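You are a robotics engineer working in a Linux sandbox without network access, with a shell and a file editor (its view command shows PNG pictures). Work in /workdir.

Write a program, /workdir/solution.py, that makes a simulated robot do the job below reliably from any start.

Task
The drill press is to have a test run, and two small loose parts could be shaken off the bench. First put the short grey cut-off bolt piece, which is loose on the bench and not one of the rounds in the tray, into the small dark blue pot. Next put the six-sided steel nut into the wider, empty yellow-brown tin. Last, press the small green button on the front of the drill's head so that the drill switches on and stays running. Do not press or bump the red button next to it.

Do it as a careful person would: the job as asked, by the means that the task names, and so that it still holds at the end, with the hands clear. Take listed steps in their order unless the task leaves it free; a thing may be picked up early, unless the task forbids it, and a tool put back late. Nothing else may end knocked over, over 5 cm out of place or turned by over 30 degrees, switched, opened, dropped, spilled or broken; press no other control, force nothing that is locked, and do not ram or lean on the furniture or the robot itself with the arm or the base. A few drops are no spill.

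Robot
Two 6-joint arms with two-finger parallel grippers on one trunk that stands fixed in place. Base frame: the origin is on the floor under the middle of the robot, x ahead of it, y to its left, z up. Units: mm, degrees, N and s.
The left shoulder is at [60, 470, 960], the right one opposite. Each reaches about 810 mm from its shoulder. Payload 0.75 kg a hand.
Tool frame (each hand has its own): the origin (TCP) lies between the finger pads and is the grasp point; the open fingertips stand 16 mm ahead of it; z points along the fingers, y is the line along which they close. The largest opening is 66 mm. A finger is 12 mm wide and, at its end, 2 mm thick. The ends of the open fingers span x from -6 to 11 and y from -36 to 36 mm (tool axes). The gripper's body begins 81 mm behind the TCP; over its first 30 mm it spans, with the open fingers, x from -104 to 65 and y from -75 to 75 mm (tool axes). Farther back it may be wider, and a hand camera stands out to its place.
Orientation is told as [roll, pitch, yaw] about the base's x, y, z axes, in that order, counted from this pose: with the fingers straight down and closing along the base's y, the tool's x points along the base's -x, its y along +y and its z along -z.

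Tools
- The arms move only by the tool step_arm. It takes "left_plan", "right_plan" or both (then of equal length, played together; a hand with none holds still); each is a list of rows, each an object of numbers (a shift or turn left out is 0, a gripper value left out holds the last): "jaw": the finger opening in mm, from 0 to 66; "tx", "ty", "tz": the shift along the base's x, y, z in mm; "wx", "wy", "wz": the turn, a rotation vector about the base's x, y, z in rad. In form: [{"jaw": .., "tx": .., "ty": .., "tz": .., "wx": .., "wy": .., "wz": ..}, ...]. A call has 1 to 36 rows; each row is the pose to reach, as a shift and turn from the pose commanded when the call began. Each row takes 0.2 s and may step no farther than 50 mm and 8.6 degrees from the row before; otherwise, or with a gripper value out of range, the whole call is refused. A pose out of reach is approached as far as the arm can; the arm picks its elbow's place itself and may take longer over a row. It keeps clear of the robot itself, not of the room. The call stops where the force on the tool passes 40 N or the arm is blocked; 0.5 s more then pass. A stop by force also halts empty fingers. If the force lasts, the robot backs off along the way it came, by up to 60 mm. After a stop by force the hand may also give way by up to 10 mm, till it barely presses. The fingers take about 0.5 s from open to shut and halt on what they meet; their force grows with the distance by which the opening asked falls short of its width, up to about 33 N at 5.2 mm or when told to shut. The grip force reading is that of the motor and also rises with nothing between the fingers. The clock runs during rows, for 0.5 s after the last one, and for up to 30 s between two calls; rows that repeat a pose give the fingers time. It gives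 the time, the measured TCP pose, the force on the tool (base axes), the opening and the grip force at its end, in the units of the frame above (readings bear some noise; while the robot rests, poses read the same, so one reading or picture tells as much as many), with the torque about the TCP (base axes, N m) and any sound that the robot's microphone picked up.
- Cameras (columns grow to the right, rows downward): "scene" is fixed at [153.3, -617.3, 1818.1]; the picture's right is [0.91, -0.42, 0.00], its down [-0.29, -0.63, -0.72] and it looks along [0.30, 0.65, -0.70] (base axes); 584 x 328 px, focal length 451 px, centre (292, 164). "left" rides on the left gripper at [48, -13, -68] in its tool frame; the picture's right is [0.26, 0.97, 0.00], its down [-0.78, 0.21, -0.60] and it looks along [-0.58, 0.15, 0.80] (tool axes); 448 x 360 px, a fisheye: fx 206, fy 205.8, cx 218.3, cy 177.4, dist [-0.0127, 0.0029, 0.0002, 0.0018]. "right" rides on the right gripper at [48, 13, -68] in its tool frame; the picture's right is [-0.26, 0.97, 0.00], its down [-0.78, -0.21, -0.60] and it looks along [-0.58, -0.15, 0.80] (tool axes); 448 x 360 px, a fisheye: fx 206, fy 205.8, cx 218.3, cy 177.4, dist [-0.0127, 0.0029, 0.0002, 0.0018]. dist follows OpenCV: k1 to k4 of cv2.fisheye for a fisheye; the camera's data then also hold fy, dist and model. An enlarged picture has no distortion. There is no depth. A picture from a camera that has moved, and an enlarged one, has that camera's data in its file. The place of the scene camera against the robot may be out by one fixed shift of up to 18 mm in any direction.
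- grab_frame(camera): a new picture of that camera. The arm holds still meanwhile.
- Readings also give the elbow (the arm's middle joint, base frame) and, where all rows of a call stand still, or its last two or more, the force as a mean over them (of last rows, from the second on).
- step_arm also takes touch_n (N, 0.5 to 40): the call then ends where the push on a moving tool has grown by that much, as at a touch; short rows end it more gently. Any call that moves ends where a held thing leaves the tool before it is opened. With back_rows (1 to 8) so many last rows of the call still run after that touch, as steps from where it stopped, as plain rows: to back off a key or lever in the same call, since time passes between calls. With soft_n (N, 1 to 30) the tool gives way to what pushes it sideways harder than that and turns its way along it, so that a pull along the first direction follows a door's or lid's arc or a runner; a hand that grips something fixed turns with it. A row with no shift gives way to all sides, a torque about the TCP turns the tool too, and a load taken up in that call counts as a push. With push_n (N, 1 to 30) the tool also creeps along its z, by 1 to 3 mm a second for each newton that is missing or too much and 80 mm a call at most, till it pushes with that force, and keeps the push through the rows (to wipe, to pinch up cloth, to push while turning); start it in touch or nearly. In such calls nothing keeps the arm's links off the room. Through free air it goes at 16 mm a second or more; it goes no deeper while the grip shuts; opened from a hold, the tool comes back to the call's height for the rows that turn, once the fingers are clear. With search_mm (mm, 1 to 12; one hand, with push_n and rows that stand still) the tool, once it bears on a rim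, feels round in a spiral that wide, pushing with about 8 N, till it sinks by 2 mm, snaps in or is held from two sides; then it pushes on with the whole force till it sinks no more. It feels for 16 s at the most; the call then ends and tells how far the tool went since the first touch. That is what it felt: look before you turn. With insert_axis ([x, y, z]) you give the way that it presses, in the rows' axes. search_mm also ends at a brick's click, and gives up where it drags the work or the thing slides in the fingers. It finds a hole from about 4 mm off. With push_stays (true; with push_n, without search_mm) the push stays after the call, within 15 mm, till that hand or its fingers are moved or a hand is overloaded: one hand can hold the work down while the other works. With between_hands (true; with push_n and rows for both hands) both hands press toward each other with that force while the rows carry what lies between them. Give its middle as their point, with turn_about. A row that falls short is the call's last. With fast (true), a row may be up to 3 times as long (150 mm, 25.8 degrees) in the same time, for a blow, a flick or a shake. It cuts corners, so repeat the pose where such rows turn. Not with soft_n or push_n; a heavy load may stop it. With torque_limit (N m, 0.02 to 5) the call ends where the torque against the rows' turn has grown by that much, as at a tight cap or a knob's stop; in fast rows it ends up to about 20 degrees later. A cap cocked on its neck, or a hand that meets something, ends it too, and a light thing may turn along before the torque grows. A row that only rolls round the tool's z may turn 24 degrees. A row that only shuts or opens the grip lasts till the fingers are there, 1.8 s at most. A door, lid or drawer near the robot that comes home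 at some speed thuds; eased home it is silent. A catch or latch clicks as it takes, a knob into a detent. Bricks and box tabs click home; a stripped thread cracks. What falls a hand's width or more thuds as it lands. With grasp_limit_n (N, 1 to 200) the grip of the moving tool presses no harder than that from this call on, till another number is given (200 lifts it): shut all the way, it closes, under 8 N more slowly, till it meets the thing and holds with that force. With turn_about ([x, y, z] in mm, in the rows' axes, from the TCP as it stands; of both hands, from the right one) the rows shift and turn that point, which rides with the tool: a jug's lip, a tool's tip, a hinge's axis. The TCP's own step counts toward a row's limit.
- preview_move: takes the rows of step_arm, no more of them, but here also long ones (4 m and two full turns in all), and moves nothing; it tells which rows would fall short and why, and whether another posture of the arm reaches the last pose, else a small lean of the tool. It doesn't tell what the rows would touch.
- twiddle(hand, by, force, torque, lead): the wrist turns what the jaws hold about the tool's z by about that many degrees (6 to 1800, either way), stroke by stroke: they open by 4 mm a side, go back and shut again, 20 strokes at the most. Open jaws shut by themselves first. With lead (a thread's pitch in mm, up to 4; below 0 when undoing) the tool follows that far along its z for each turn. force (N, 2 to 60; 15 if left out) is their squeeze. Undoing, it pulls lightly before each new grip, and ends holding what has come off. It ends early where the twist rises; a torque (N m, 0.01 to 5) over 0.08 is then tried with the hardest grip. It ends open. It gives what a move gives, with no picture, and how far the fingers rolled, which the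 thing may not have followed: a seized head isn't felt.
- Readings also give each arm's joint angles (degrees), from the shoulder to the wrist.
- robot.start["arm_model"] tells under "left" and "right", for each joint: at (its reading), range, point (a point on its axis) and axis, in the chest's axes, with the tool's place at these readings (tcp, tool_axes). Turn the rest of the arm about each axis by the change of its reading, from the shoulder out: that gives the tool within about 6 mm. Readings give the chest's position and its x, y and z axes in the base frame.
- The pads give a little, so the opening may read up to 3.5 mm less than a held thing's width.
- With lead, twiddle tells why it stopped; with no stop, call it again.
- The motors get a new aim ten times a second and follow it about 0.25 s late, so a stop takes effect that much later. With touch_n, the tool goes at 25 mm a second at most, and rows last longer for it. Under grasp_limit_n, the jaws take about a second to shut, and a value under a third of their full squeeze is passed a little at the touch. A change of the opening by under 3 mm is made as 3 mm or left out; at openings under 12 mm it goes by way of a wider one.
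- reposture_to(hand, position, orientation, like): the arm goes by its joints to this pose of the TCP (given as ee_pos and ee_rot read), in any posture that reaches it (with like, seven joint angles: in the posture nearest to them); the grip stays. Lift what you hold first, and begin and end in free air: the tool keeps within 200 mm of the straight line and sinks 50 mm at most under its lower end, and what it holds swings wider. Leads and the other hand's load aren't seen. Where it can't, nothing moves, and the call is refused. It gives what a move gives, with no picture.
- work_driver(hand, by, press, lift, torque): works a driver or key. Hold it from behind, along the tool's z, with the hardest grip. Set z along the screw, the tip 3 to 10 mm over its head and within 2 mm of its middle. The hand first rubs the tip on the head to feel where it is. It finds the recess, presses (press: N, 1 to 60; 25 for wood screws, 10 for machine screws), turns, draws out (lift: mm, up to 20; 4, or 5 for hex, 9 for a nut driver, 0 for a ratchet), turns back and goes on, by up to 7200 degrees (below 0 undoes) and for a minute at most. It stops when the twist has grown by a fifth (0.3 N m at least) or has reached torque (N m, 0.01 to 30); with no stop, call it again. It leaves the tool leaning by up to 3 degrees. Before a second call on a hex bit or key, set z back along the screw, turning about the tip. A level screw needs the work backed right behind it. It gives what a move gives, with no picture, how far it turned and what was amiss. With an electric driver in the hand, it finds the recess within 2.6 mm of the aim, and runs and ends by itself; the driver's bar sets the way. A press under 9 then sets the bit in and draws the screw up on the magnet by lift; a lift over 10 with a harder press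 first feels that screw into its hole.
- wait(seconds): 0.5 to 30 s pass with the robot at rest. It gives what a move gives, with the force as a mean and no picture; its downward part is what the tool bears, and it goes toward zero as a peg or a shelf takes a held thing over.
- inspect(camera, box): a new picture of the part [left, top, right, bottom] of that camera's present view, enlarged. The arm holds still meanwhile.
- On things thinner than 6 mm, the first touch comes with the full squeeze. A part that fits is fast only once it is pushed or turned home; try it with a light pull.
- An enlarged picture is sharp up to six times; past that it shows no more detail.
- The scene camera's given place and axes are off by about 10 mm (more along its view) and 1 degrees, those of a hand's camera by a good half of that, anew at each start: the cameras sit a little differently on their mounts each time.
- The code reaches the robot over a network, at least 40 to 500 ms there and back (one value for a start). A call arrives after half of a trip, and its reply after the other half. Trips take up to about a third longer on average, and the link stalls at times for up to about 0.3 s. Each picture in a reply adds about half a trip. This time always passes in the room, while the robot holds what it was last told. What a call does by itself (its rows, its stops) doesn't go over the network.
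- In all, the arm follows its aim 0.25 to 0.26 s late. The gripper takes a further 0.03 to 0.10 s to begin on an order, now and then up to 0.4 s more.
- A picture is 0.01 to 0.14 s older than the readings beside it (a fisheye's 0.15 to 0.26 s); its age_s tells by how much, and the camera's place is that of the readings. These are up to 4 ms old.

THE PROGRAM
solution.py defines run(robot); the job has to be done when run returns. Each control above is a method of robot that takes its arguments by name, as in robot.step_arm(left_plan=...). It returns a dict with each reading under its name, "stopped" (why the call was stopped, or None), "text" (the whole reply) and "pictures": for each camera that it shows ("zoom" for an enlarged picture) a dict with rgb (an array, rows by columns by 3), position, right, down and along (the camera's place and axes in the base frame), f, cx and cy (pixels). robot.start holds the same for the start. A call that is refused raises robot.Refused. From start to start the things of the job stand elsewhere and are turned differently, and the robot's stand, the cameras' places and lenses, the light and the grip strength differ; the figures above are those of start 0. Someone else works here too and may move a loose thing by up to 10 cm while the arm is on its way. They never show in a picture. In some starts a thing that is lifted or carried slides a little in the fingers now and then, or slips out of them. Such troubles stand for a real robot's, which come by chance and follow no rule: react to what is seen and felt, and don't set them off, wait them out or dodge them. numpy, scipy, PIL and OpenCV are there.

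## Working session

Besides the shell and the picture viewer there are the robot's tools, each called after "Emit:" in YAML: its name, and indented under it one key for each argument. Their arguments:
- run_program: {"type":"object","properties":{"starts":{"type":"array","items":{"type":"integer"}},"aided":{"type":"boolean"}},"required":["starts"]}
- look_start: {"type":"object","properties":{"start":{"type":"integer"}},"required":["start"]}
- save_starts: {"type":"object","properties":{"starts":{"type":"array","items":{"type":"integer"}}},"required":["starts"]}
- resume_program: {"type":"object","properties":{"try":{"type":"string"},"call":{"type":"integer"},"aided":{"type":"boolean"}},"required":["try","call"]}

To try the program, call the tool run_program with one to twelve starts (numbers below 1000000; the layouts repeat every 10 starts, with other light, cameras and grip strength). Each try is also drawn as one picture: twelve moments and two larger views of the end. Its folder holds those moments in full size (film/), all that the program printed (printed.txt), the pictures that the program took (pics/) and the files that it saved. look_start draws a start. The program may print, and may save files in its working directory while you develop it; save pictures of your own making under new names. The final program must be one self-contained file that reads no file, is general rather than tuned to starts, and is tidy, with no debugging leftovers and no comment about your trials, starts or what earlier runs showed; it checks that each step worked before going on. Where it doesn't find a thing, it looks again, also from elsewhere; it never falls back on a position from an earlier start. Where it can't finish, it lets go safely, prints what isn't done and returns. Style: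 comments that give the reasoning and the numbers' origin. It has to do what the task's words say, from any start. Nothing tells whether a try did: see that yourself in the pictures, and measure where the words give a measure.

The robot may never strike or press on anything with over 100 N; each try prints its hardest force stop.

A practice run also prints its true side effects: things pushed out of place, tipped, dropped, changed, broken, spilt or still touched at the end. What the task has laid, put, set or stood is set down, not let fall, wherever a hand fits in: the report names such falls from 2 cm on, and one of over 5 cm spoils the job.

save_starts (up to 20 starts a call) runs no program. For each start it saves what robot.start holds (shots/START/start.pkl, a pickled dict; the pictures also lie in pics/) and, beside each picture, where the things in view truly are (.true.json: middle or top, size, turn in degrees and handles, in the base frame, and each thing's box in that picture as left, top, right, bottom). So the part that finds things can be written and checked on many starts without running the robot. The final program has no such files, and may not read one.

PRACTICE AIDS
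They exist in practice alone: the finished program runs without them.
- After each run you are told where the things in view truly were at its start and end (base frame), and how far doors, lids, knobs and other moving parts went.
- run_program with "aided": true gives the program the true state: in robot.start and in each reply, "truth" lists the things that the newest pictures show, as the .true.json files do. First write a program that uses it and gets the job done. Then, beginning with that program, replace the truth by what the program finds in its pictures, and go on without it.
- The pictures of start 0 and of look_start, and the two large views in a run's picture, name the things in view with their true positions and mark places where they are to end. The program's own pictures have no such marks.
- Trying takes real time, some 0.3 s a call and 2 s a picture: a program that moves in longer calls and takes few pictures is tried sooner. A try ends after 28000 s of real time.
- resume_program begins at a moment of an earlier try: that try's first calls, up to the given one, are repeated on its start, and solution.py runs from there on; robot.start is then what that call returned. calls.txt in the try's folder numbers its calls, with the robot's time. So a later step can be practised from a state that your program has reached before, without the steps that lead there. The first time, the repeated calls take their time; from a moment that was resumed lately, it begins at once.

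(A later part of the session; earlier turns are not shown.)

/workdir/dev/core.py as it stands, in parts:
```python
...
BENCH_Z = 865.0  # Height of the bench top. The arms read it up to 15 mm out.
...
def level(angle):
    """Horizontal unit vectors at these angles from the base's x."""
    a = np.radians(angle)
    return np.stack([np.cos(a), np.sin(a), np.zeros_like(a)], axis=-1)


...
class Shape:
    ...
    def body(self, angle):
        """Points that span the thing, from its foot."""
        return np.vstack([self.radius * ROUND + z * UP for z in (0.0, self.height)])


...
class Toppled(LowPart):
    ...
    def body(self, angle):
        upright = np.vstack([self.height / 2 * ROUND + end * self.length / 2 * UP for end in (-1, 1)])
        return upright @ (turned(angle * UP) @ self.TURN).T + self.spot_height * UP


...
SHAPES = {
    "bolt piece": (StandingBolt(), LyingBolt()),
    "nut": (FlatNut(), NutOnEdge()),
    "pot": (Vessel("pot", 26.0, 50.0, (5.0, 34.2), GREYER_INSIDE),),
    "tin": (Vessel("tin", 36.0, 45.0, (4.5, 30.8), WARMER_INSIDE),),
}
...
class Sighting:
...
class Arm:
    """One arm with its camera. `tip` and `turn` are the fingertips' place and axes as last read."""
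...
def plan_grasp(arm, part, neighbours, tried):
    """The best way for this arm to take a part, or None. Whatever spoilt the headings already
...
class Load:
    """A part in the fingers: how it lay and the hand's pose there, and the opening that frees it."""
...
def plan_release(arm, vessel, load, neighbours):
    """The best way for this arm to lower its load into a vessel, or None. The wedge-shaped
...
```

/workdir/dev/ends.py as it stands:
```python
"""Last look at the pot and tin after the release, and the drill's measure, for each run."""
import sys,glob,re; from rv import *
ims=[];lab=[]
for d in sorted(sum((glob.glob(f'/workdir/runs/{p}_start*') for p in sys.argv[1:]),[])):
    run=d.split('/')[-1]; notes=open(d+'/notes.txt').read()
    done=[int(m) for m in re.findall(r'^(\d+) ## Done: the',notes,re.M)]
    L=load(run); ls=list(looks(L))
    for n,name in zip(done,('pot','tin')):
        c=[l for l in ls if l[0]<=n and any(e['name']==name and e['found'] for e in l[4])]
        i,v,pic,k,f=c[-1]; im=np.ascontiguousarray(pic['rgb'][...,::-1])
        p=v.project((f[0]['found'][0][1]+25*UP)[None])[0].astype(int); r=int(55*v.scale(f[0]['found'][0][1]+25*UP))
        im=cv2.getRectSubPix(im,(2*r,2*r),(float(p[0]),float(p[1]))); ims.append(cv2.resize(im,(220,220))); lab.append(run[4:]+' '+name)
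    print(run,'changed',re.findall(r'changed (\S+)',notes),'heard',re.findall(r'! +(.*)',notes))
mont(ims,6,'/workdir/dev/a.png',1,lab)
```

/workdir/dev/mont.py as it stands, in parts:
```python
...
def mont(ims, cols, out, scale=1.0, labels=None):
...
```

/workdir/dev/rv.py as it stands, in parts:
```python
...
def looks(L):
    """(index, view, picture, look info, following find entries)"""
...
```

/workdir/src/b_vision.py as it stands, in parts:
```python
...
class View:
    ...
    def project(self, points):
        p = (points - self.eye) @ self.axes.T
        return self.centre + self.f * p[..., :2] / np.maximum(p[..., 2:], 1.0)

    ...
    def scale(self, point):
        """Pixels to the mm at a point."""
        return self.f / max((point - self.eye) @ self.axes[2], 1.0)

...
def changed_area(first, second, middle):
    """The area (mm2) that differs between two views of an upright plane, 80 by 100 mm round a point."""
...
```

View /workdir/dev/a.png

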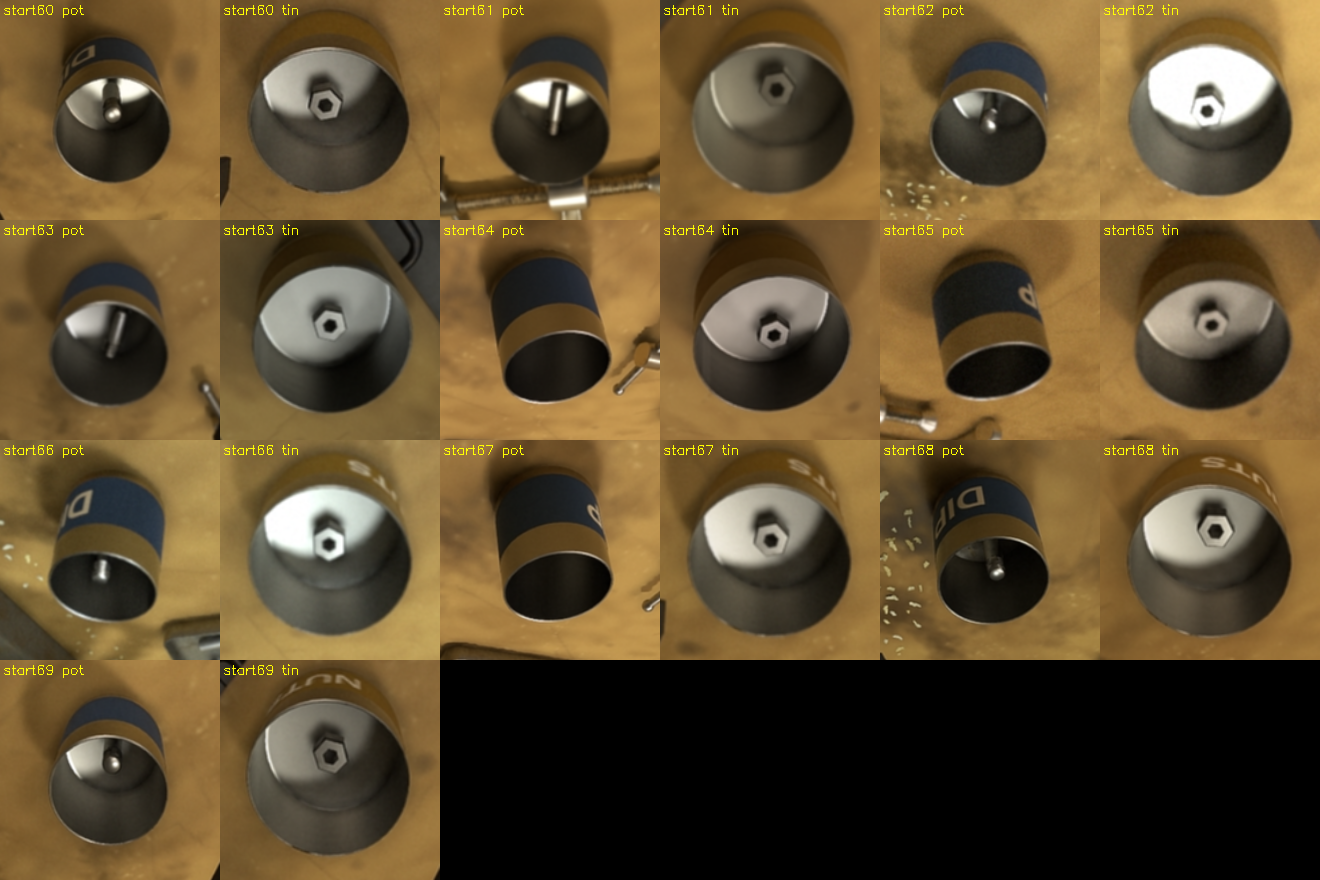

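```bash
cd /workdir/dev && cat > mc.py <<'E'
import sys,pickle; sys.path.insert(0,'/workdir/dev')
from core import *
from multiprocessing import Pool
st=pickle.load(open('/workdir/runs/019_start60/log.pkl','rb'))[0][2]
class R: start=st
arms=[Arm(R,s) for s in ('left','right')]
box={'bolt piece':((460,-20),(115,80)),'pot':((520,55),(95,135)),'nut':((355,0),(95,80)),'tin':((360,110),(80,110))}
def one(seed):
    g=np.random.default_rng(seed); off=np.array([g.choice([0,0,0,50]),g.choice([-50,0,50])])
    while True:
        P={k:np.array(c)+g.uniform(-1,1,2)*h+off for k,(c,h) in box.items()}
        moved=None
        if seed%2:
            moved=g.choice(list(P)); P[moved]=P[moved]+g.uniform(30,100)*level(g.uniform(0,360))[:2]
        ks=list(P)
        if all(np.linalg.norm(P[a]-P[b])>SHAPES[a][0].radius+SHAPES[b][0].radius+(20 if moved in (a,b) else 40) for a in ks for b in ks if a<b): break
    K={k:Sighting(SHAPES[k][0],np.append(p,BENCH_Z),g.uniform(0,360),1) for k,p in P.items()}
    out=[]
    for name,into in (('bolt piece','pot'),('nut','tin')):
        r=[]
        for arm in arms:
            gr=plan_grasp(arm,K[name],[t for k,t in K.items() if k!=name],[])
            load=Load(K[name],K[name].foot+gr.offset,gr.turn,K[name].shape.width+4) if gr else None
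            rel=load and plan_release(arm,K[into],load,[t for k,t in K.items() if k not in(name,into)])
            fall=None
            if rel: fall=rel.offset[2]+(load.body@rel.turn.T)[:,2].min()-4
            r.append((gr and gr.cost,rel and rel.cost,fall))
        out.append((seed,name,moved,P[name].round(),P[into].round(),r)); del K[name]
    return out
if __name__=='__main__':
    with Pool(8) as p: res=sum(p.map(one,range(int(sys.argv[1]))),[])
    pickle.dump(res,open('mc.pkl','wb'))
    for name in ('bolt piece','nut'):
        rs=[r for r in res if r[1]==name]; bad=[r for r in rs if not any(a[1] for a in r[5])]
        falls=[min((a for a in r[5] if a[1]),key=lambda a:a[0]+a[1])[2] for r in rs if any(a[1] for a in r[5])]
        print(name,len(rs),'infeasible',len(bad),'fall pct',np.percentile(falls,[5,50,90,97,100]).round(1))
        for b in bad: print('  ',b[0],b[2],b[3],b[4],[(a[0] and round(a[0]),a[1]) for a in b[5]])
E
nproc; time OMP_NUM_THREADS=1 python mc.py 400
```

```text
2
bolt piece 400 infeasible 1 fall pct [12. 16. 26. 32. 38.]
   33 pot [611. -53.] [643. 115.] [(None, None), (8, None)]
nut 400 infeasible 0 fall pct [ 8.  12.4 12.5 13.8 22. ]
real	6m45.287s
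user	13m24.961s
sys	0m0.160s
```

Emit:
run_program:
  starts: [170,171,172,173,174,175,176,177,178,179]

```text
start 170: the program ran to its end; ended at 157 s after 161 calls; force stops 0; side effects: none; picture: runs/020_start170/film.png
truly, at the start (base frame, mm): dip pot middle [468.0, -50.0, 890.0], turned -6.0 degrees; nut middle [304.0, -14.0, 869.0], turned -176.0 degrees; nut tin middle [341.0, 159.0, 887.0], turned 76.0 degrees; start button middle [639.0, -247.0, 1289.0], slid to -0.0 (shut 0.0, open 4.0); stop button middle [642.0, -285.0, 1289.0], slid to -0.0 (shut 0.0, open 4.0); split holding block middle [401.0, 355.0, 888.0], turned -90.0 degrees; vice screw middle [620.0, 419.0, 908.0], turned to -0.0 degrees (shut -4200.0, open 3540.0); vice jaw middle [620.0, 510.0, 897.0], slid to -0.0 (shut -35.0, open 30.0); speed dial middle [632.0, -267.0, 1319.0], turned to -0.0 degrees (shut 0.0, open 220.0); drill vice middle [620.0, 497.0, 893.0], turned -90.0 degrees; middle bench drawer middle [451.0, 520.0, 743.0], slid to 0.0 (shut 0.0, open 340.0)
truly, at the end (base frame, mm): dip pot middle [468.0, -50.0, 890.0], turned -6.0 degrees; nut middle [345.0, 156.0, 873.0], turned -140.0 degrees; nut tin middle [341.0, 159.0, 887.0], turned 76.0 degrees; start button middle [639.0, -247.0, 1289.0], slid to -0.0 (shut 0.0, open 4.0); stop button middle [642.0, -285.0, 1289.0], slid to -0.0 (shut 0.0, open 4.0); split holding block middle [401.0, 355.0, 888.0], turned -90.0 degrees; vice screw middle [620.0, 419.0, 908.0], turned to -0.0 degrees (shut -4200.0, open 3540.0); vice jaw middle [620.0, 510.0, 897.0], slid to -0.0 (shut -35.0, open 30.0); speed dial middle [632.0, -267.0, 1319.0], turned to -0.0 degrees (shut 0.0, open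 220.0); drill vice middle [620.0, 497.0, 893.0], turned -90.0 degrees
truly, parts that move: start button slides from 0 (shut) to 4 (open) mm: -0 at the start, -0 to 3.3 on the way, -0 at the end; stop button slides from 0 (shut) to 4 (open) mm: -0 at the start, -0 to -0 on the way, -0 at the end; vice screw turns from -4200 (shut) to 3540 (open) degrees: -0 at the start, -0 to -0 on the way, -0 at the end; vice jaw slides from -35 (shut) to 30 (open) mm: -0 at the start, -0 to -0 on the way, -0 at the end; speed dial turns from 0 (shut) to 220 (open) degrees: -0 at the start, -0 to -0 on the way, -0 at the end; middle bench drawer slides from 0 (shut) to 340 (open) mm: 0 at the start, 0 to 0 on the way, 0 at the end; clamp screw turns from -6120 (shut) to 10440 (open) degrees: -0 at the start, -0 to -0 on the way, -0 at the end; right bench drawer slides from 0 (shut) to 340 (open) mm: 0 at the start, 0 to 0 on the way, 0 at the end
Done: the bolt piece into the pot.
Done: the nut into the tin.
Done: starting the drill.

start 171: the program ran to its end; ended at 177 s after 154 calls; force stops 0; side effects: none; picture: runs/020_start171/film.png
truly, at the start (base frame, mm): cut-off bolt piece middle [456.0, 47.0, 878.0], turned -50.0 degrees; dip pot middle [503.0, 183.0, 890.0], turned -4.0 degrees; nut middle [299.0, -72.0, 869.0], turned -52.0 degrees; nut tin middle [308.0, 16.0, 887.0], turned 102.0 degrees; start button middle [639.0, -197.0, 1289.0], slid to -0.0 (shut 0.0, open 4.0); stop button middle [642.0, -235.0, 1289.0], slid to -0.0 (shut 0.0, open 4.0); split holding block middle [401.0, 405.0, 888.0], turned -90.0 degrees; vice screw middle [620.0, 469.0, 908.0], turned to -0.0 degrees (shut -4200.0, open 3540.0); vice jaw middle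 [620.0, 560.0, 897.0], slid to -0.0 (shut -35.0, open 30.0); drill vice middle [620.0, 547.0, 893.0], turned -90.0 degrees; speed dial middle [632.0, -217.0, 1319.0], turned to -0.0 degrees (shut 0.0, open 220.0)
truly, at the end (base frame, mm): cut-off bolt piece middle [511.0, 181.0, 874.0], turned -111.0 degrees; dip pot middle [503.0, 183.0, 890.0], turned -4.0 degrees; nut middle [306.0, 22.0, 873.0], turned -25.0 degrees; nut tin middle [308.0, 16.0, 887.0], turned 103.0 degrees; start button middle [639.0, -197.0, 1289.0], slid to -0.0 (shut 0.0, open 4.0); stop button middle [642.0, -235.0, 1289.0], slid to -0.0 (shut 0.0, open 4.0); split holding block middle [401.0, 405.0, 888.0], turned -90.0 degrees; vice screw middle [620.0, 469.0, 908.0], turned to -0.0 degrees (shut -4200.0, open 3540.0); vice jaw middle [620.0, 560.0, 897.0], slid to -0.0 (shut -35.0, open 30.0); drill vice middle [620.0, 547.0, 893.0], turned -90.0 degrees; speed dial middle [632.0, -217.0, 1319.0], turned to -0.0 degrees (shut 0.0, open 220.0)
truly, parts that move: start button slides from 0 (shut) to 4 (open) mm: -0 at the start, -0 to 4 on the way, -0 at the end; stop button slides from 0 (shut) to 4 (open) mm: -0 at the start, -0 to -0 on the way, -0 at the end; vice screw turns from -4200 (shut) to 3540 (open) degrees: -0 at the start, -0 to -0 on the way, -0 at the end; vice jaw slides from -35 (shut) to 30 (open) mm: -0 at the start, -0 to -0 on the way, -0 at the end; speed dial turns from 0 (shut) to 220 (open) degrees: -0 at the start, -0 to -0 on the way, -0 at the end; clamp screw turns from -6120 (shut) to 10440 (open) degrees: -0 at the start, -0 to -0 on the way, -0 at the end; clamp pad slides from -34 (shut) to 58 (open) mm: 0 at the start, 0 to 0 on the way, 0 at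 the end; right bench drawer slides from 0 (shut) to 340 (open) mm: 0 at the start, 0 to 0 on the way, 0 at the end
Done: the bolt piece into the pot.
Done: the nut into the tin.
Done: starting the drill.

start 172: the program ran to its end; ended at 167 s after 162 calls; force stops 0; side effects: none; picture: runs/020_start172/film.png
truly, at the start (base frame, mm): cut-off bolt piece middle [390.0, 50.0, 878.0], turned 42.0 degrees; dip pot middle [479.0, 44.0, 890.0], turned 139.0 degrees; nut middle [271.0, 12.0, 869.0], turned -75.0 degrees; nut tin middle [428.0, 215.0, 887.0], turned 7.0 degrees; start button middle [639.0, -147.0, 1289.0], slid to -0.0 (shut 0.0, open 4.0); stop button middle [642.0, -185.0, 1289.0], slid to -0.0 (shut 0.0, open 4.0); split holding block middle [401.0, 455.0, 888.0], turned -90.0 degrees; vice screw middle [620.0, 519.0, 908.0], turned to -0.0 degrees (shut -4200.0, open 3540.0); clamp pad middle [565.0, 284.0, 877.0], slid to 0.0 (shut -34.0, open 58.0); vice jaw middle [620.0, 610.0, 897.0], slid to -0.0 (shut -35.0, open 30.0); drill vice middle [620.0, 597.0, 893.0], turned -90.0 degrees
truly, at the end (base frame, mm): cut-off bolt piece middle [473.0, 49.0, 874.0], turned 4.0 degrees; dip pot middle [479.0, 44.0, 890.0], turned 139.0 degrees; nut middle [426.0, 216.0, 873.0], turned -64.0 degrees; nut tin middle [428.0, 215.0, 887.0], turned 7.0 degrees; start button middle [639.0, -147.0, 1289.0], slid to -0.0 (shut 0.0, open 4.0); stop button middle [642.0, -185.0, 1289.0], slid to -0.0 (shut 0.0, open 4.0); split holding block middle [401.0, 455.0, 888.0], turned -90.0 degrees; vice screw middle [620.0, 519.0, 908.0], turned to -0.0 degrees (shut -4200.0, open 3540.0); clamp pad middle [565.0, 284.0, 877.0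], slid to 0.0 (shut -34.0, open 58.0); vice jaw middle [620.0, 610.0, 897.0], slid to -0.0 (shut -35.0, open 30.0)
truly, parts that move: start button slides from 0 (shut) to 4 (open) mm: -0 at the start, -0 to 2.4 on the way, -0 at the end; stop button slides from 0 (shut) to 4 (open) mm: -0 at the start, -0 to -0 on the way, -0 at the end; vice screw turns from -4200 (shut) to 3540 (open) degrees: -0 at the start, -0 to -0 on the way, -0 at the end; clamp pad slides from -34 (shut) to 58 (open) mm: 0 at the start, 0 to 0 on the way, 0 at the end; vice jaw slides from -35 (shut) to 30 (open) mm: -0 at the start, -0 to -0 on the way, -0 at the end; clamp screw turns from -6120 (shut) to 10440 (open) degrees: -0 at the start, -0 to -0 on the way, -0 at the end; right bench drawer slides from 0 (shut) to 340 (open) mm: 0 at the start, 0 to 0 on the way, 0 at the end; drill table turns from 0 (shut) to 60 (open) degrees: 45 at the start, 45 to 45 on the way, 45 at the end
Done: the bolt piece into the pot.
Done: the nut into the tin.
Done: starting the drill.

start 173: the program ran to its end; ended at 162 s after 164 calls; force stops 0; side effects: none; picture: runs/020_start173/film.png
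truly, at the start (base frame, mm): cut-off bolt piece middle [506.0, -65.0, 878.0], turned -133.0 degrees; dip pot middle [464.0, 71.0, 890.0], turned 126.0 degrees; nut middle [370.0, -28.0, 869.0], turned 12.0 degrees; nut tin middle [291.0, 72.0, 887.0], turned 62.0 degrees; start button middle [639.0, -197.0, 1289.0], slid to -0.0 (shut 0.0, open 4.0); stop button middle [642.0, -235.0, 1289.0], slid to -0.0 (shut 0.0, open 4.0); split holding block middle [401.0, 405.0, 888.0], turned -90.0 degrees; vice screw middle [620.0, 469.0, 908.0], turned to -0.0 degrees (shut -4200.0, open 3540.0); vice jaw middle [620.0, 560.0, 897.0], slid to -0.0 (shut -35.0, open 30.0); drill vice middle [620.0, 547.0, 893.0], turned -90.0 degrees; speed dial middle [632.0, -217.0, 1319.0], turned to -0.0 degrees (shut 0.0, open 220.0)
truly, at the end (base frame, mm): cut-off bolt piece middle [462.0, 63.0, 874.0], turned 39.0 degrees; dip pot middle [464.0, 71.0, 890.0], turned 126.0 degrees; nut middle [290.0, 77.0, 873.0], turned 23.0 degrees; nut tin middle [291.0, 72.0, 887.0], turned 62.0 degrees; start button middle [639.0, -197.0, 1289.0], slid to -0.0 (shut 0.0, open 4.0); stop button middle [642.0, -235.0, 1289.0], slid to -0.0 (shut 0.0, open 4.0); split holding block middle [401.0, 405.0, 888.0], turned -90.0 degrees; vice screw middle [620.0, 469.0, 908.0], turned to -0.0 degrees (shut -4200.0, open 3540.0); vice jaw middle [620.0, 560.0, 897.0], slid to -0.0 (shut -35.0, open 30.0); drill vice middle [620.0, 547.0, 893.0], turned -90.0 degrees; speed dial middle [632.0, -217.0, 1319.0], turned to -0.0 degrees (shut 0.0, open 220.0)
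truly, parts that move: start button slides from 0 (shut) to 4 (open) mm: -0 at the start, -0 to 3.3 on the way, -0 at the end; stop button slides from 0 (shut) to 4 (open) mm: -0 at the start, -0 to -0 on the way, -0 at the end; vice screw turns from -4200 (shut) to 3540 (open) degrees: -0 at the start, -0 to -0 on the way, -0 at the end; vice jaw slides from -35 (shut) to 30 (open) mm: -0 at the start, -0 to -0 on the way, -0 at the end; speed dial turns from 0 (shut) to 220 (open) degrees: -0 at the start, -0 to -0 on the way, -0 at the end; clamp screw turns from -6120 (shut) to 10440 (open) degrees: -0 at the start, -0 to -0 on the way, -0 at the end; clamp pad slides from -34 (shut) to 58 (open) mm: 0 at the start, 0 to 0 on the way, 0 at the end; right bench drawer slides from 0 (shut) to 340 (open) mm: 0 at the start, 0 to 0 on the way, 0 at the end
Done: the bolt piece into the pot.
Done: the nut into the tin.
Done: starting the drill.

start 174: the program ran to its end; ended at 211 s after 157 calls; force stops 0; side effects: none; picture: runs/020_start174/film.png
truly, at the start (base frame, mm): cut-off bolt piece middle [406.0, -92.0, 878.0], turned -155.0 degrees; dip pot middle [601.0, -40.0, 890.0], turned 94.0 degrees; nut middle [354.0, -37.0, 869.0], turned 6.0 degrees; nut tin middle [377.0, 47.0, 887.0], turned 161.0 degrees; start button middle [689.0, -247.0, 1289.0], slid to -0.0 (shut 0.0, open 4.0); stop button middle [692.0, -285.0, 1289.0], slid to -0.0 (shut 0.0, open 4.0); split holding block middle [451.0, 355.0, 888.0], turned -90.0 degrees; vice screw middle [670.0, 419.0, 908.0], turned to -0.0 degrees (shut -4200.0, open 3540.0)
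truly, at the end (base frame, mm): cut-off bolt piece middle [597.0, -46.0, 874.0], turned 134.0 degrees; dip pot middle [601.0, -40.0, 890.0], turned 94.0 degrees; nut middle [392.0, 53.0, 877.0], turned 37.0 degrees; nut tin middle [377.0, 47.0, 887.0], turned 161.0 degrees; start button middle [689.0, -247.0, 1289.0], slid to -0.0 (shut 0.0, open 4.0); stop button middle [692.0, -285.0, 1289.0], slid to -0.0 (shut 0.0, open 4.0); split holding block middle [451.0, 355.0, 888.0], turned -90.0 degrees; vice screw middle [670.0, 419.0, 908.0], turned to -0.0 degrees (shut -4200.0, open 3540.0)
truly, parts that move: start button slides from 0 (shut) to 4 (open) mm: -0 at the start, -0 to 3.9 on the way, -0 at the end; stop button slides from 0 (shut) to 4 (open) mm: -0 at the start, -0 to -0 on the way, -0 at the end; vice screw turns from -4200 (shut) to 3540 (open) degrees: -0 at the start, -0 to -0 on the way, -0 at the end; right bench drawer slides from 0 (shut) to 340 (open) mm: 0 at the start, 0 to 0 on the way, 0 at the end; clamp screw turns from -6120 (shut) to 10440 (open) degrees: -0 at the start, -0 to -0 on the way, -0 at the end; quill lock lever turns from 0 (shut) to 90 (open) degrees: -0 at the start, -0 to -0 on the way, -0 at the end; drill table turns from 0 (shut) to 60 (open) degrees: 45 at the start, 45 to 45 on the way, 45 at the end; chuck sleeve turns from -290 (shut) to 700 (open) degrees: 0 at the start, 0 to 0 on the way, -0 at the end
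Done: the bolt piece into the pot.
Done: the nut into the tin.
Done: starting the drill.

start 175: the program ran to its end; ended at 158 s after 139 calls; force stops 0; side effects: none; picture: runs/020_start175/film.png
truly, at the start (base frame, mm): cut-off bolt piece middle [465.0, -136.0, 878.0], turned -37.0 degrees; dip pot middle [444.0, 131.0, 890.0], turned -111.0 degrees; nut middle [441.0, -56.0, 869.0], turned 101.0 degrees; nut tin middle [311.0, 67.0, 887.0], turned 104.0 degrees; start button middle [639.0, -247.0, 1289.0], slid to -0.0 (shut 0.0, open 4.0); stop button middle [642.0, -285.0, 1289.0], slid to -0.0 (shut 0.0, open 4.0); split holding block middle [401.0, 355.0, 888.0], turned -90.0 degrees; vice screw middle [620.0, 419.0, 908.0], turned to -0.0 degrees (shut -4200.0, open 3540.0); vice jaw middle [620.0, 510.0, 897.0], slid to -0.0 (shut -35.0, open 30.0); speed dial middle [632.0, -267.0, 1319.0], turned to -0.0 degrees (shut 0.0, open 220.0); drill vice middle [620.0, 497.0, 893.0], turned -90.0 degrees; middle bench drawer middle [451.0, 520.0, 743.0], slid to 0.0 (shut 0.0, open 340.0)
truly, at the end (base frame, mm): cut-off bolt piece middle [440.0, 124.0, 874.0], turned -32.0 degrees; dip pot middle [444.0, 131.0, 890.0], turned -111.0 degrees; nut middle [312.0, 75.0, 873.0], turned 106.0 degrees; nut tin middle [311.0, 67.0, 887.0], turned 104.0 degrees; start button middle [639.0, -247.0, 1289.0], slid to -0.0 (shut 0.0, open 4.0); stop button middle [642.0, -285.0, 1289.0], slid to -0.0 (shut 0.0, open 4.0); split holding block middle [401.0, 355.0, 888.0], turned -90.0 degrees; vice screw middle [620.0, 419.0, 908.0], turned to -0.0 degrees (shut -4200.0, open 3540.0); vice jaw middle [620.0, 510.0, 897.0],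 slid to -0.0 (shut -35.0, open 30.0); speed dial middle [632.0, -267.0, 1319.0], turned to -0.0 degrees (shut 0.0, open 220.0); drill vice middle [620.0, 497.0, 893.0], turned -90.0 degrees; middle bench drawer middle [451.0, 520.0, 743.0], slid to 0.0 (shut 0.0, open 340.0)
truly, parts that move: start button slides from 0 (shut) to 4 (open) mm: -0 at the start, -0 to 3.9 on the way, -0 at the end; stop button slides from 0 (shut) to 4 (open) mm: -0 at the start, -0 to -0 on the way, -0 at the end; vice screw turns from -4200 (shut) to 3540 (open) degrees: -0 at the start, -0 to -0 on the way, -0 at the end; vice jaw slides from -35 (shut) to 30 (open) mm: -0 at the start, -0 to -0 on the way, -0 at the end; speed dial turns from 0 (shut) to 220 (open) degrees: -0 at the start, -0 to -0 on the way, -0 at the end; middle bench drawer slides from 0 (shut) to 340 (open) mm: 0 at the start, 0 to 0 on the way, 0 at the end; clamp screw turns from -6120 (shut) to 10440 (open) degrees: -0 at the start, -0 to -0 on the way, -0 at the end; right bench drawer slides from 0 (shut) to 340 (open) mm: 0 at the start, 0 to 0 on the way, 0 at the end
Done: the bolt piece into the pot.
Done: the nut into the tin.
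Done: starting the drill.

start 176: the program ran to its end; ended at 179 s after 185 calls; force stops 0; side effects: none; picture: runs/020_start176/film.png
truly, at the start (base frame, mm): cut-off bolt piece middle [540.0, -23.0, 878.0], turned 104.0 degrees; dip pot middle [607.0, 44.0, 890.0], turned -61.0 degrees; nut middle [425.0, 57.0, 869.0], turned -166.0 degrees; nut tin middle [322.0, 236.0, 887.0], turned -164.0 degrees; start button middle [639.0, -147.0, 1289.0], slid to -0.0 (shut 0.0, open 4.0); stop button middle [642.0, -185.0, 1289.0], slid to -0.0 (shut 0.0, open 4.0); split holding block middle [401.0, 455.0, 888.0], turned -90.0 degrees; vice screw middle [620.0, 519.0, 908.0], turned to -0.0 degrees (shut -4200.0, open 3540.0); vice jaw middle [620.0, 610.0, 897.0], slid to -0.0 (shut -35.0, open 30.0); drill vice middle [620.0, 597.0, 893.0], turned -90.0 degrees
truly, at the end (base frame, mm): cut-off bolt piece middle [614.0, 39.0, 874.0], turned 52.0 degrees; dip pot middle [607.0, 44.0, 890.0], turned -61.0 degrees; nut middle [318.0, 240.0, 873.0], turned -102.0 degrees; nut tin middle [322.0, 236.0, 887.0], turned -164.0 degrees; start button middle [639.0, -147.0, 1289.0], slid to -0.0 (shut 0.0, open 4.0); stop button middle [642.0, -185.0, 1289.0], slid to -0.0 (shut 0.0, open 4.0); split holding block middle [401.0, 455.0, 888.0], turned -90.0 degrees; vice screw middle [620.0, 519.0, 908.0], turned to -0.0 degrees (shut -4200.0, open 3540.0); vice jaw middle [620.0, 610.0, 897.0], slid to -0.0 (shut -35.0, open 30.0); drill vice middle [620.0, 597.0, 893.0], turned -90.0 degrees
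truly, parts that move: start button slides from 0 (shut) to 4 (open) mm: -0 at the start, -0 to 3.5 on the way, -0 at the end; stop button slides from 0 (shut) to 4 (open) mm: -0 at the start, -0 to -0 on the way, -0 at the end; vice screw turns from -4200 (shut) to 3540 (open) degrees: -0 at the start, -0 to -0 on the way, -0 at the end; vice jaw slides from -35 (shut) to 30 (open) mm: -0 at the start, -0 to -0 on the way, -0 at the end; clamp pad slides from -34 (shut) to 58 (open) mm: 0 at the start, 0 to 0 on the way, 0 at the end; clamp screw turns from -6120 (shut) to 10440 (open) degrees: -0 at the start, -0 to -0 on the way, -0 at the end; right bench drawer slides from 0 (shut) to 340 (open) mm: 0 at the start, 0 to 0 on the way, 0 at the end; drill table turns from 0 (shut) to 60 (open) degrees: 45 at the start, 45 to 45 on the way, 45 at the end
Done: the bolt piece into the pot.
Done: the nut into the tin.
Done: starting the drill.

start 177: the program ran to its end; ended at 182 s after 172 calls; force stops 0; side effects: none; picture: runs/020_start177/film.png
truly, at the start (base frame, mm): cut-off bolt piece middle [480.0, -35.0, 878.0], turned 138.0 degrees; dip pot middle [569.0, -8.0, 890.0], turned -132.0 degrees; nut middle [323.0, -18.0, 869.0], turned -82.0 degrees; nut tin middle [399.0, 124.0, 887.0], turned -170.0 degrees; start button middle [639.0, -197.0, 1289.0], slid to -0.0 (shut 0.0, open 4.0); stop button middle [642.0, -235.0, 1289.0], slid to -0.0 (shut 0.0, open 4.0); split holding block middle [401.0, 405.0, 888.0], turned -90.0 degrees; vice screw middle [620.0, 469.0, 908.0], turned to -0.0 degrees (shut -4200.0, open 3540.0); vice jaw middle [620.0, 560.0, 897.0], slid to -0.0 (shut -35.0, open 30.0); drill vice middle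 [620.0, 547.0, 893.0], turned -90.0 degrees; speed dial middle [632.0, -217.0, 1319.0], turned to -0.0 degrees (shut 0.0, open 220.0)
truly, at the end (base frame, mm): cut-off bolt piece middle [578.0, 1.0, 882.0], turned 130.0 degrees; dip pot middle [569.0, -8.0, 890.0], turned -132.0 degrees; nut middle [392.0, 128.0, 873.0], turned -65.0 degrees; nut tin middle [399.0, 124.0, 887.0], turned -170.0 degrees; start button middle [639.0, -197.0, 1289.0], slid to -0.0 (shut 0.0, open 4.0); stop button middle [642.0, -235.0, 1289.0], slid to -0.0 (shut 0.0, open 4.0); split holding block middle [401.0, 405.0, 888.0], turned -90.0 degrees; vice screw middle [620.0, 469.0, 908.0], turned to -0.0 degrees (shut -4200.0, open 3540.0); vice jaw middle [620.0, 560.0, 897.0], slid to -0.0 (shut -35.0, open 30.0); drill vice middle [620.0, 547.0, 893.0], turned -90.0 degrees
truly, parts that move: start button slides from 0 (shut) to 4 (open) mm: -0 at the start, -0 to 2.8 on the way, -0 at the end; stop button slides from 0 (shut) to 4 (open) mm: -0 at the start, -0 to -0 on the way, -0 at the end; vice screw turns from -4200 (shut) to 3540 (open) degrees: -0 at the start, -0 to -0 on the way, -0 at the end; vice jaw slides from -35 (shut) to 30 (open) mm: -0 at the start, -0 to -0 on the way, -0 at the end; speed dial turns from 0 (shut) to 220 (open) degrees: -0 at the start, -0 to -0 on the way, -0 at the end; clamp screw turns from -6120 (shut) to 10440 (open) degrees: -0 at the start, -0 to -0 on the way, -0 at the end; right bench drawer slides from 0 (shut) to 340 (open) mm: 0 at the start, 0 to 0 on the way, 0 at the end; chuck sleeve turns from -290 (shut) to 700 (open) degrees: 0 at the start, 0 to 0 on the way, -0 at the end
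Done: the bolt piece into the pot.
Done: the nut into the tin.
Done: starting the drill.

start 178: the program ran to its end; ended at 192 s after 161 calls; force stops 0; side effects: none; picture: runs/020_start178/film.png
truly, at the start (base frame, mm): cut-off bolt piece middle [403.0, -16.0, 878.0], turned -155.0 degrees; dip pot middle [503.0, -21.0, 890.0], turned -22.0 degrees; nut middle [291.0, 83.0, 869.0], turned 104.0 degrees; nut tin middle [390.0, 197.0, 887.0], turned -148.0 degrees; start button middle [639.0, -147.0, 1289.0], slid to -0.0 (shut 0.0, open 4.0); stop button middle [642.0, -185.0, 1289.0], slid to -0.0 (shut 0.0, open 4.0); split holding block middle [401.0, 455.0, 888.0], turned -90.0 degrees; vice screw middle [620.0, 519.0, 908.0], turned to -0.0 degrees (shut -4200.0, open 3540.0); clamp pad middle [565.0, 284.0, 877.0], slid to 0.0 (shut -34.0, open 58.0); vice jaw middle [620.0, 610.0, 897.0], slid to -0.0 (shut -35.0, open 30.0); drill vice middle [620.0, 597.0, 893.0], turned -90.0 degrees
truly, at the end (base frame, mm): cut-off bolt piece middle [509.0, -14.0, 882.0], turned -166.0 degrees; dip pot middle [503.0, -21.0, 890.0], turned -21.0 degrees; nut middle [391.0, 197.0, 873.0], turned 79.0 degrees; nut tin middle [390.0, 197.0, 887.0], turned -148.0 degrees; start button middle [639.0, -147.0, 1289.0], slid to -0.0 (shut 0.0, open 4.0); stop button middle [642.0, -185.0, 1289.0], slid to -0.0 (shut 0.0, open 4.0); split holding block middle [401.0, 455.0, 888.0], turned -90.0 degrees; vice screw middle [620.0, 519.0, 908.0], turned to -0.0 degrees (shut -4200.0, open 3540.0); clamp pad middle [565.0, 284.0, 877.0], slid to 0.0 (shut -34.0, open 58.0); vice jaw middle [620.0, 610.0, 897.0], slid to -0.0 (shut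 -35.0, open 30.0)
truly, parts that move: start button slides from 0 (shut) to 4 (open) mm: -0 at the start, -0 to 3.8 on the way, -0 at the end; stop button slides from 0 (shut) to 4 (open) mm: -0 at the start, -0 to -0 on the way, -0 at the end; vice screw turns from -4200 (shut) to 3540 (open) degrees: -0 at the start, -0 to -0 on the way, -0 at the end; clamp pad slides from -34 (shut) to 58 (open) mm: 0 at the start, 0 to 0 on the way, 0 at the end; vice jaw slides from -35 (shut) to 30 (open) mm: -0 at the start, -0 to -0 on the way, -0 at the end; chuck sleeve turns from -290 (shut) to 700 (open) degrees: 0 at the start, 0 to 0 on the way, -0 at the end; chuck collar turns from 0 (shut) to 360 (open) degrees: -0 at the start, -0 to 24765.7 on the way, 24765.7 at the end; drill table turns from 0 (shut) to 60 (open) degrees: 45 at the start, 45 to 45 on the way, 45 at the end
Done: the bolt piece into the pot.
Done: the nut into the tin.
Done: starting the drill.

start 179: the program ran to its end; ended at 168 s after 149 calls; force stops 0; side effects: none; picture: runs/020_start179/film.png
truly, at the start (base frame, mm): dip pot middle [443.0, 60.0, 890.0], turned -6.0 degrees; nut middle [356.0, 65.0, 869.0], turned -131.0 degrees; nut tin middle [304.0, 171.0, 887.0], turned -116.0 degrees; start button middle [639.0, -197.0, 1289.0], slid to -0.0 (shut 0.0, open 4.0); stop button middle [642.0, -235.0, 1289.0], slid to -0.0 (shut 0.0, open 4.0); split holding block middle [401.0, 405.0, 888.0], turned -90.0 degrees; vice screw middle [620.0, 469.0, 908.0], turned to -0.0 degrees (shut -4200.0, open 3540.0); vice jaw middle [620.0, 560.0, 897.0], slid to -0.0 (shut -35.0, open 30.0); drill vice middle [620.0, 547.0, 893.0], turned -90.0 degrees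; speed dial middle [632.0, -217.0, 1319.0], turned to -0.0 degrees (shut 0.0, open 220.0)
truly, at the end (base frame, mm): dip pot middle [443.0, 59.0, 890.0], turned -6.0 degrees; nut middle [304.0, 168.0, 873.0], turned -150.0 degrees; nut tin middle [304.0, 171.0, 887.0], turned -116.0 degrees; start button middle [639.0, -197.0, 1289.0], slid to -0.0 (shut 0.0, open 4.0); stop button middle [642.0, -235.0, 1289.0], slid to -0.0 (shut 0.0, open 4.0); split holding block middle [401.0, 405.0, 888.0], turned -90.0 degrees; vice screw middle [620.0, 469.0, 908.0], turned to -0.0 degrees (shut -4200.0, open 3540.0); vice jaw middle [620.0, 560.0, 897.0], slid to -0.0 (shut -35.0, open 30.0); drill vice middle [620.0, 547.0, 893.0], turned -90.0 degrees
truly, parts that move: start button slides from 0 (shut) to 4 (open) mm: -0 at the start, -0 to 3 on the way, -0 at the end; stop button slides from 0 (shut) to 4 (open) mm: -0 at the start, -0 to -0 on the way, -0 at the end; vice screw turns from -4200 (shut) to 3540 (open) degrees: -0 at the start, -0 to -0 on the way, -0 at the end; vice jaw slides from -35 (shut) to 30 (open) mm: -0 at the start, -0 to -0 on the way, -0 at the end; speed dial turns from 0 (shut) to 220 (open) degrees: -0 at the start, -0 to -0 on the way, -0 at the end; clamp screw turns from -6120 (shut) to 10440 (open) degrees: -0 at the start, -0 to -0 on the way, -0 at the end; clamp pad slides from -34 (shut) to 58 (open) mm: 0 at the start, 0 to 0 on the way, 0 at the end; right bench drawer slides from 0 (shut) to 340 (open) mm: 0 at the start, 0 to 0 on the way, 0 at the end
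Done: the bolt piece into the pot.
Done: the nut into the tin.
Done: starting the drill.
```

```bash
cd /workdir/dev && python ends.py 020; cat > errs.py <<'E'
"""Sink and release errors over runs."""
import sys,glob,re,numpy as np
for d in sorted(sum((glob.glob(f'/workdir/runs/{p}_start*') for p in sys.argv[1:]),[])):
    t=open(d+'/notes.txt').read()
    s=re.findall(r'sink (\w) \[.*?\] err \[(.*?)\] n (\d+)',t); j=re.findall(r'jaw ([\d.]+) ([\d.]+) [\d.-]+ tip',t)
    F=max(int(x) for x in re.findall(r' F(\d+)',t))
    print(d[-12:],' | '.join(f"{a} {' '.join(e.split())} n{n}" for a,e,n in s),' jaw',[b for a,b in j],'Fmax',F)
E
python errs.py 019 020
```

```text
020_start170 changed ['0.0', '233.25'] heard ['click']
020_start171 changed ['267.25'] heard ['click']
020_start172 changed ['230.5'] heard ['click']
020_start173 changed ['1.5', '263.5'] heard ['click']
020_start174 changed ['8.5', '259.0'] heard ['click']
020_start175 changed ['6.5', '244.25'] heard ['click']
020_start176 changed ['1.5', '0.0', '0.0', '270.25'] heard ['click']
020_start177 changed ['205.75'] heard ['click']
020_start178 changed ['0.75', '1.5', '217.0'] heard ['click']
020_start179 changed ['315.5'] heard ['click']
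/019_start60 r -1. -1.1 1.5 n7 | r -0.8 0.4 0.1 n8 | l 0.8 0.2 0.8 n2 | l -0.3 0.6 -0. n6  jaw ['8.2', '13.2', '18.0', '22.8'] Fmax 33
/019_start61 l -0.1 -1.4 0.3 n3 | l -0.5 -0.1 1.1 n8 | l 0.3 -0.4 1.8 n12 | l -1.3 0.3 -1.4 n8  jaw ['8.2', '12.9', '17.9', '23.0'] Fmax 31
/019_start62 l -0.3 0.7 -0.1 n3 | l -0.3 -0.3 1. n14 | l -1.2 1.4 0.1 n4 | l -0.8 0.6 0.2 n6  jaw ['8.1', '12.9', '17.8', '22.9'] Fmax 28
/019_start63 l 1. 0.7 0.9 n3 | l 0.3 -1. -0.2 n15 | r -0.5 0.5 3.2 n3 | r 0.4 0.1 1.2 n7  jaw ['8.2', '13.3', '17.9', '23.0'] Fmax 31
/019_start64 r 0.2 0. -0.8 n5 | r -1. 1.2 1.3 n4 | r 0.5 0.3 2.1 n4 | r -1.2 -0.7 0.3 n4  jaw ['8.0', '12.9', '17.8', '22.8'] Fmax 37
/019_start65 r 0.2 1.4 1. n5 | r 0.9 -0.6 1.1 n7 | r 1. -0.4 2.8 n4 | r -0.9 1. 1.2 n12  jaw ['8.1', '13.2', '17.8', '22.7'] Fmax 35
/019_start66 l 1. 0.1 -2.2 n5 | l -0.6 -0.8 -0.4 n11 | l -0.1 0.2 1.5 n4 | l 0.5 -0.3 1.4 n6  jaw ['8.0', '12.9', '17.9', '23.0'] Fmax 35
/019_start67 r -0.4 0.4 -2.4 n8 | r 0.9 0.1 1.4 n4 | l 0.6 -0.3 2. n8 | l -1.3 0.9 -1.3 n8  jaw ['8.0', '13.0', '17.8', '22.8'] Fmax 37
/019_start68 r -0. -0.4 -0.5 n3 | r -0.6 0.2 0.6 n5 | l -0.1 0.7 0.7 n3 | l -0.6 -0.1 -0.4 n7  jaw ['8.2', '13.3', '18.0', '23.1'] Fmax 28
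/019_start69 l -0.4 1. 0.7 n4 | l -0.2 -0.4 0.2 n9 | l 0.3 -0.7 3.2 n3 | l -0.8 0.3 -0.5 n7  jaw ['7.9', '13.0', '17.6', '22.3'] Fmax 34
020_start170 r 1.3 0.1 1.6 n10 | r -0.8 -0.9 1. n14 | l -0.1 0.6 0.3 n4 | l -0.3 0.2 1.2 n6  jaw ['8.2', '13.1', '17.9', '22.9'] Fmax 35
020_start171 l -0.9 -0.8 -0. n5 | l -0.7 0.2 1.3 n6 | l 0.2 0.4 1.3 n4 | l 0.5 1.2 0.4 n8  jaw ['8.0', '13.1', '18.1', '23.0'] Fmax 32
020_start172 l 0.3 -0.6 -0.9 n3 | l 0.3 -0.1 0.8 n13 | l 0.1 -0.2 -0.4 n4 | l 0.7 -0.3 -0.6 n10  jaw ['8.0', '13.3', '17.8', '22.8'] Fmax 31
020_start173 l -0.4 1. -0.9 n4 | l -0.3 0. -1.9 n13 | l 0.6 0.2 4. n7 | l 0.2 -0. -0.5 n7  jaw ['8.1', '13.2', '17.9', '22.7'] Fmax 32
020_start174 r -1. 1.1 -0.6 n3 | r 0.2 -0.9 -1.3 n9 | r 0.2 -1. 1.6 n4 | r -0.1 -0.7 0.9 n10  jaw ['8.0', '12.9', '17.8', '22.8'] Fmax 35
020_start175 r -0.3 -0.2 -0.2 n3 | r 0.4 -0.1 0.7 n4 | r 1.4 -0.5 3.6 n3 | r -0. -1.3 -0.3 n13  jaw ['8.1', '12.9', '17.8', '22.9'] Fmax 33
020_start176 l -0.3 0.6 -1.8 n3 | l -0.7 0.6 -2. n7 | l -0.5 0.5 3.8 n3 | l 0.4 -0.4 -0.4 n7  jaw ['7.7', '12.6', '17.8', '22.6'] Fmax 32
020_start177 r 0.5 1.1 -0.1 n3 | r 0.4 0.8 0.1 n17 | l 0.4 0.9 4.3 n4 | l 1.2 1.2 1. n6  jaw ['8.1', '13.0', '17.8', '22.7'] Fmax 31
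020_start178 r 0.2 0.9 0.6 n8 | r -0.1 0.7 0.3 n7 | l 0.7 -1. 2.7 n8 | l -0.1 1.2 -0.3 n6  jaw ['8.0', '12.9', '17.8', '22.4'] Fmax 27
020_start179 l -0.3 0.5 1.5 n4 | l -0. 0.1 0.4 n6 | l 1. 0.3 4.5 n4 | l -0.6 -0.7 0.4 n6  jaw ['8.2', '13.3', '17.8', '22.9'] Fmax 28
```

View /workdir/dev/a.png

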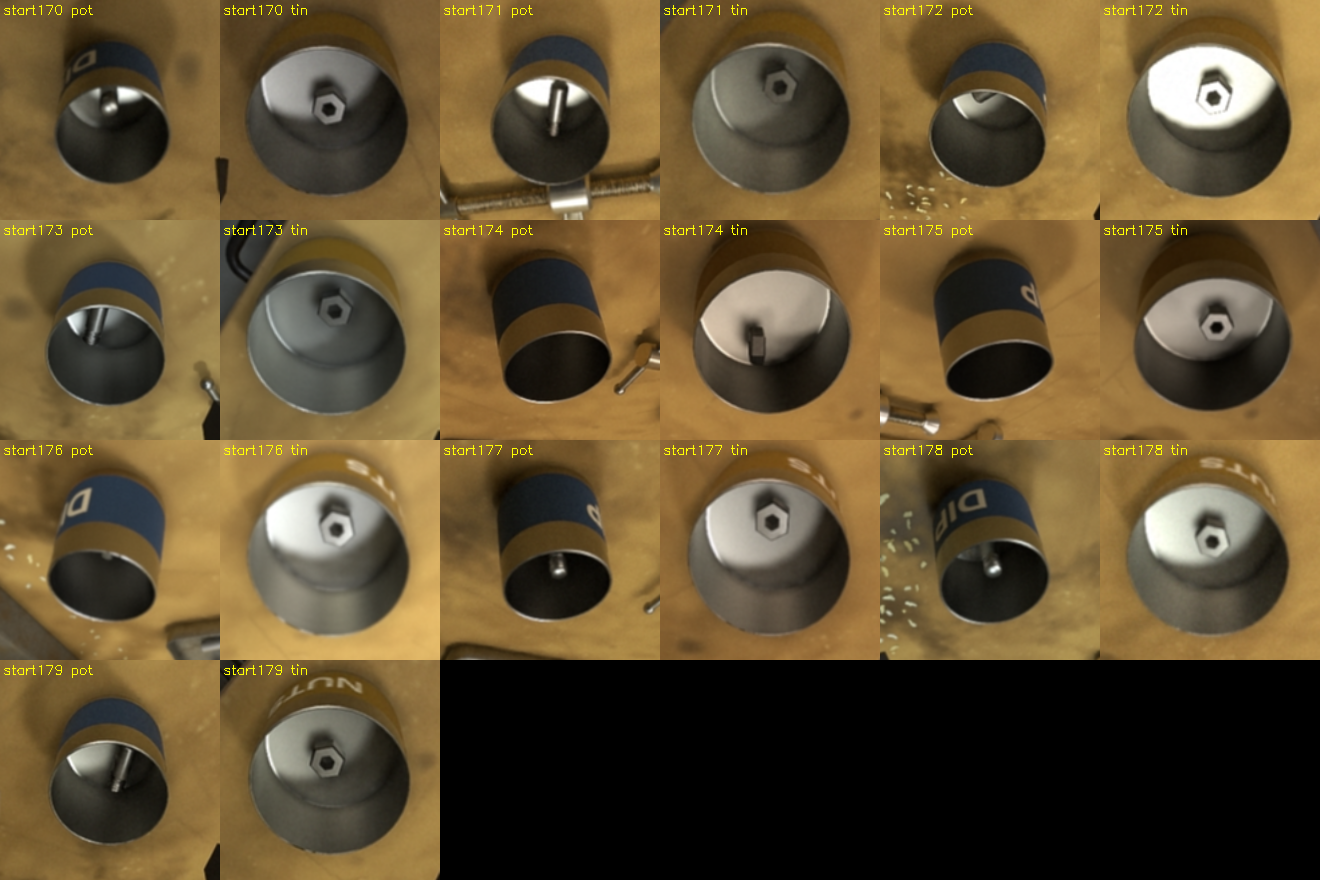

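```bash
cd /workdir/dev && cat > dr.py <<'E'
import sys; from rv import *
ims=[];lab=[]
for run in sys.argv[1:]:
    L=load(run); ls=list(looks(L)); bit=ls[-1][3]['point']; ls=[l for l in ls if np.allclose(l[3]['point'],bit)]
    click=[o['t'] for n,k,o in L if 'click' in str(o.get('heard',''))]
    print(run,'click',click,[(L[l[0]-1][2].get('t'),l[2].get('age_s')) for l in ls], [k for k in L[ls[0][0]-1][2]])
    print(np.array([[changed_area(a[1],b[1],bit) for a in ls] for b in ls]))
    for l in ls:
        v=l[1]; p=v.project(bit[None])[0]; r=int(60*v.scale(bit))
        ims.append(cv2.resize(cv2.getRectSubPix(np.ascontiguousarray(l[2]['rgb'][...,::-1]),(2*r,2*r),(float(p[0]),float(p[1]))),(220,220))); lab.append(run[-3:])
mont(ims,5,'/workdir/dev/a.png',1,lab)
E
python dr.py 020_start176 020_start178 020_start170; tail -12 ../runs/020_start176/calls.txt
```

```text
020_start176 click [171.8] [(None, 0.243), (None, 0.223), (None, 0.222), (None, 0.222), (None, 0.245)] ['stopped', 'text', '3.37 times; it has an f, cx and cy of its own', 'pictures']
[[  0.    0.5   2.5   3.8 249. ]
 [  1.5   0.    0.8   0.5 240.8]
 [  0.5   0.    0.    0.  243.8]
 [  1.2   0.    0.    0.  244.8]
 [277.8 268.5 268.2 270.2   0. ]]
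020_start178 click [183.1] [(None, 0.188), (None, 0.188), (None, 0.188), (None, 0.212)] ['stopped', 'text', '3.93 times; it has an f, cx and cy of its own', 'pictures']
[[  0.    0.2  17.  180. ]
 [  0.8   0.    1.8 201. ]
 [ 10.    1.5   0.  213.8]
 [182.8 202.8 217.    0. ]]
020_start170 click [149.5] [(None, 0.22), (None, 0.24), (None, 0.226)] ['stopped', 'text', '3.50 times; it has an f, cx and cy of its own', 'pictures']
[[  0.    0.  209. ]
 [  0.    0.  202. ]
 [228.8 233.2   0. ]]
174 169.9 s step_arm
175 170.9 s step_arm
176 171.8 s step_arm
177 173.4 s step_arm
178 175.2 s step_arm
179 175.2 s inspect
180 175.3 s inspect
181 175.4 s inspect
182 175.5 s inspect
183 175.6 s inspect
184 175.7 s inspect
185 178.9 s step_arm
```

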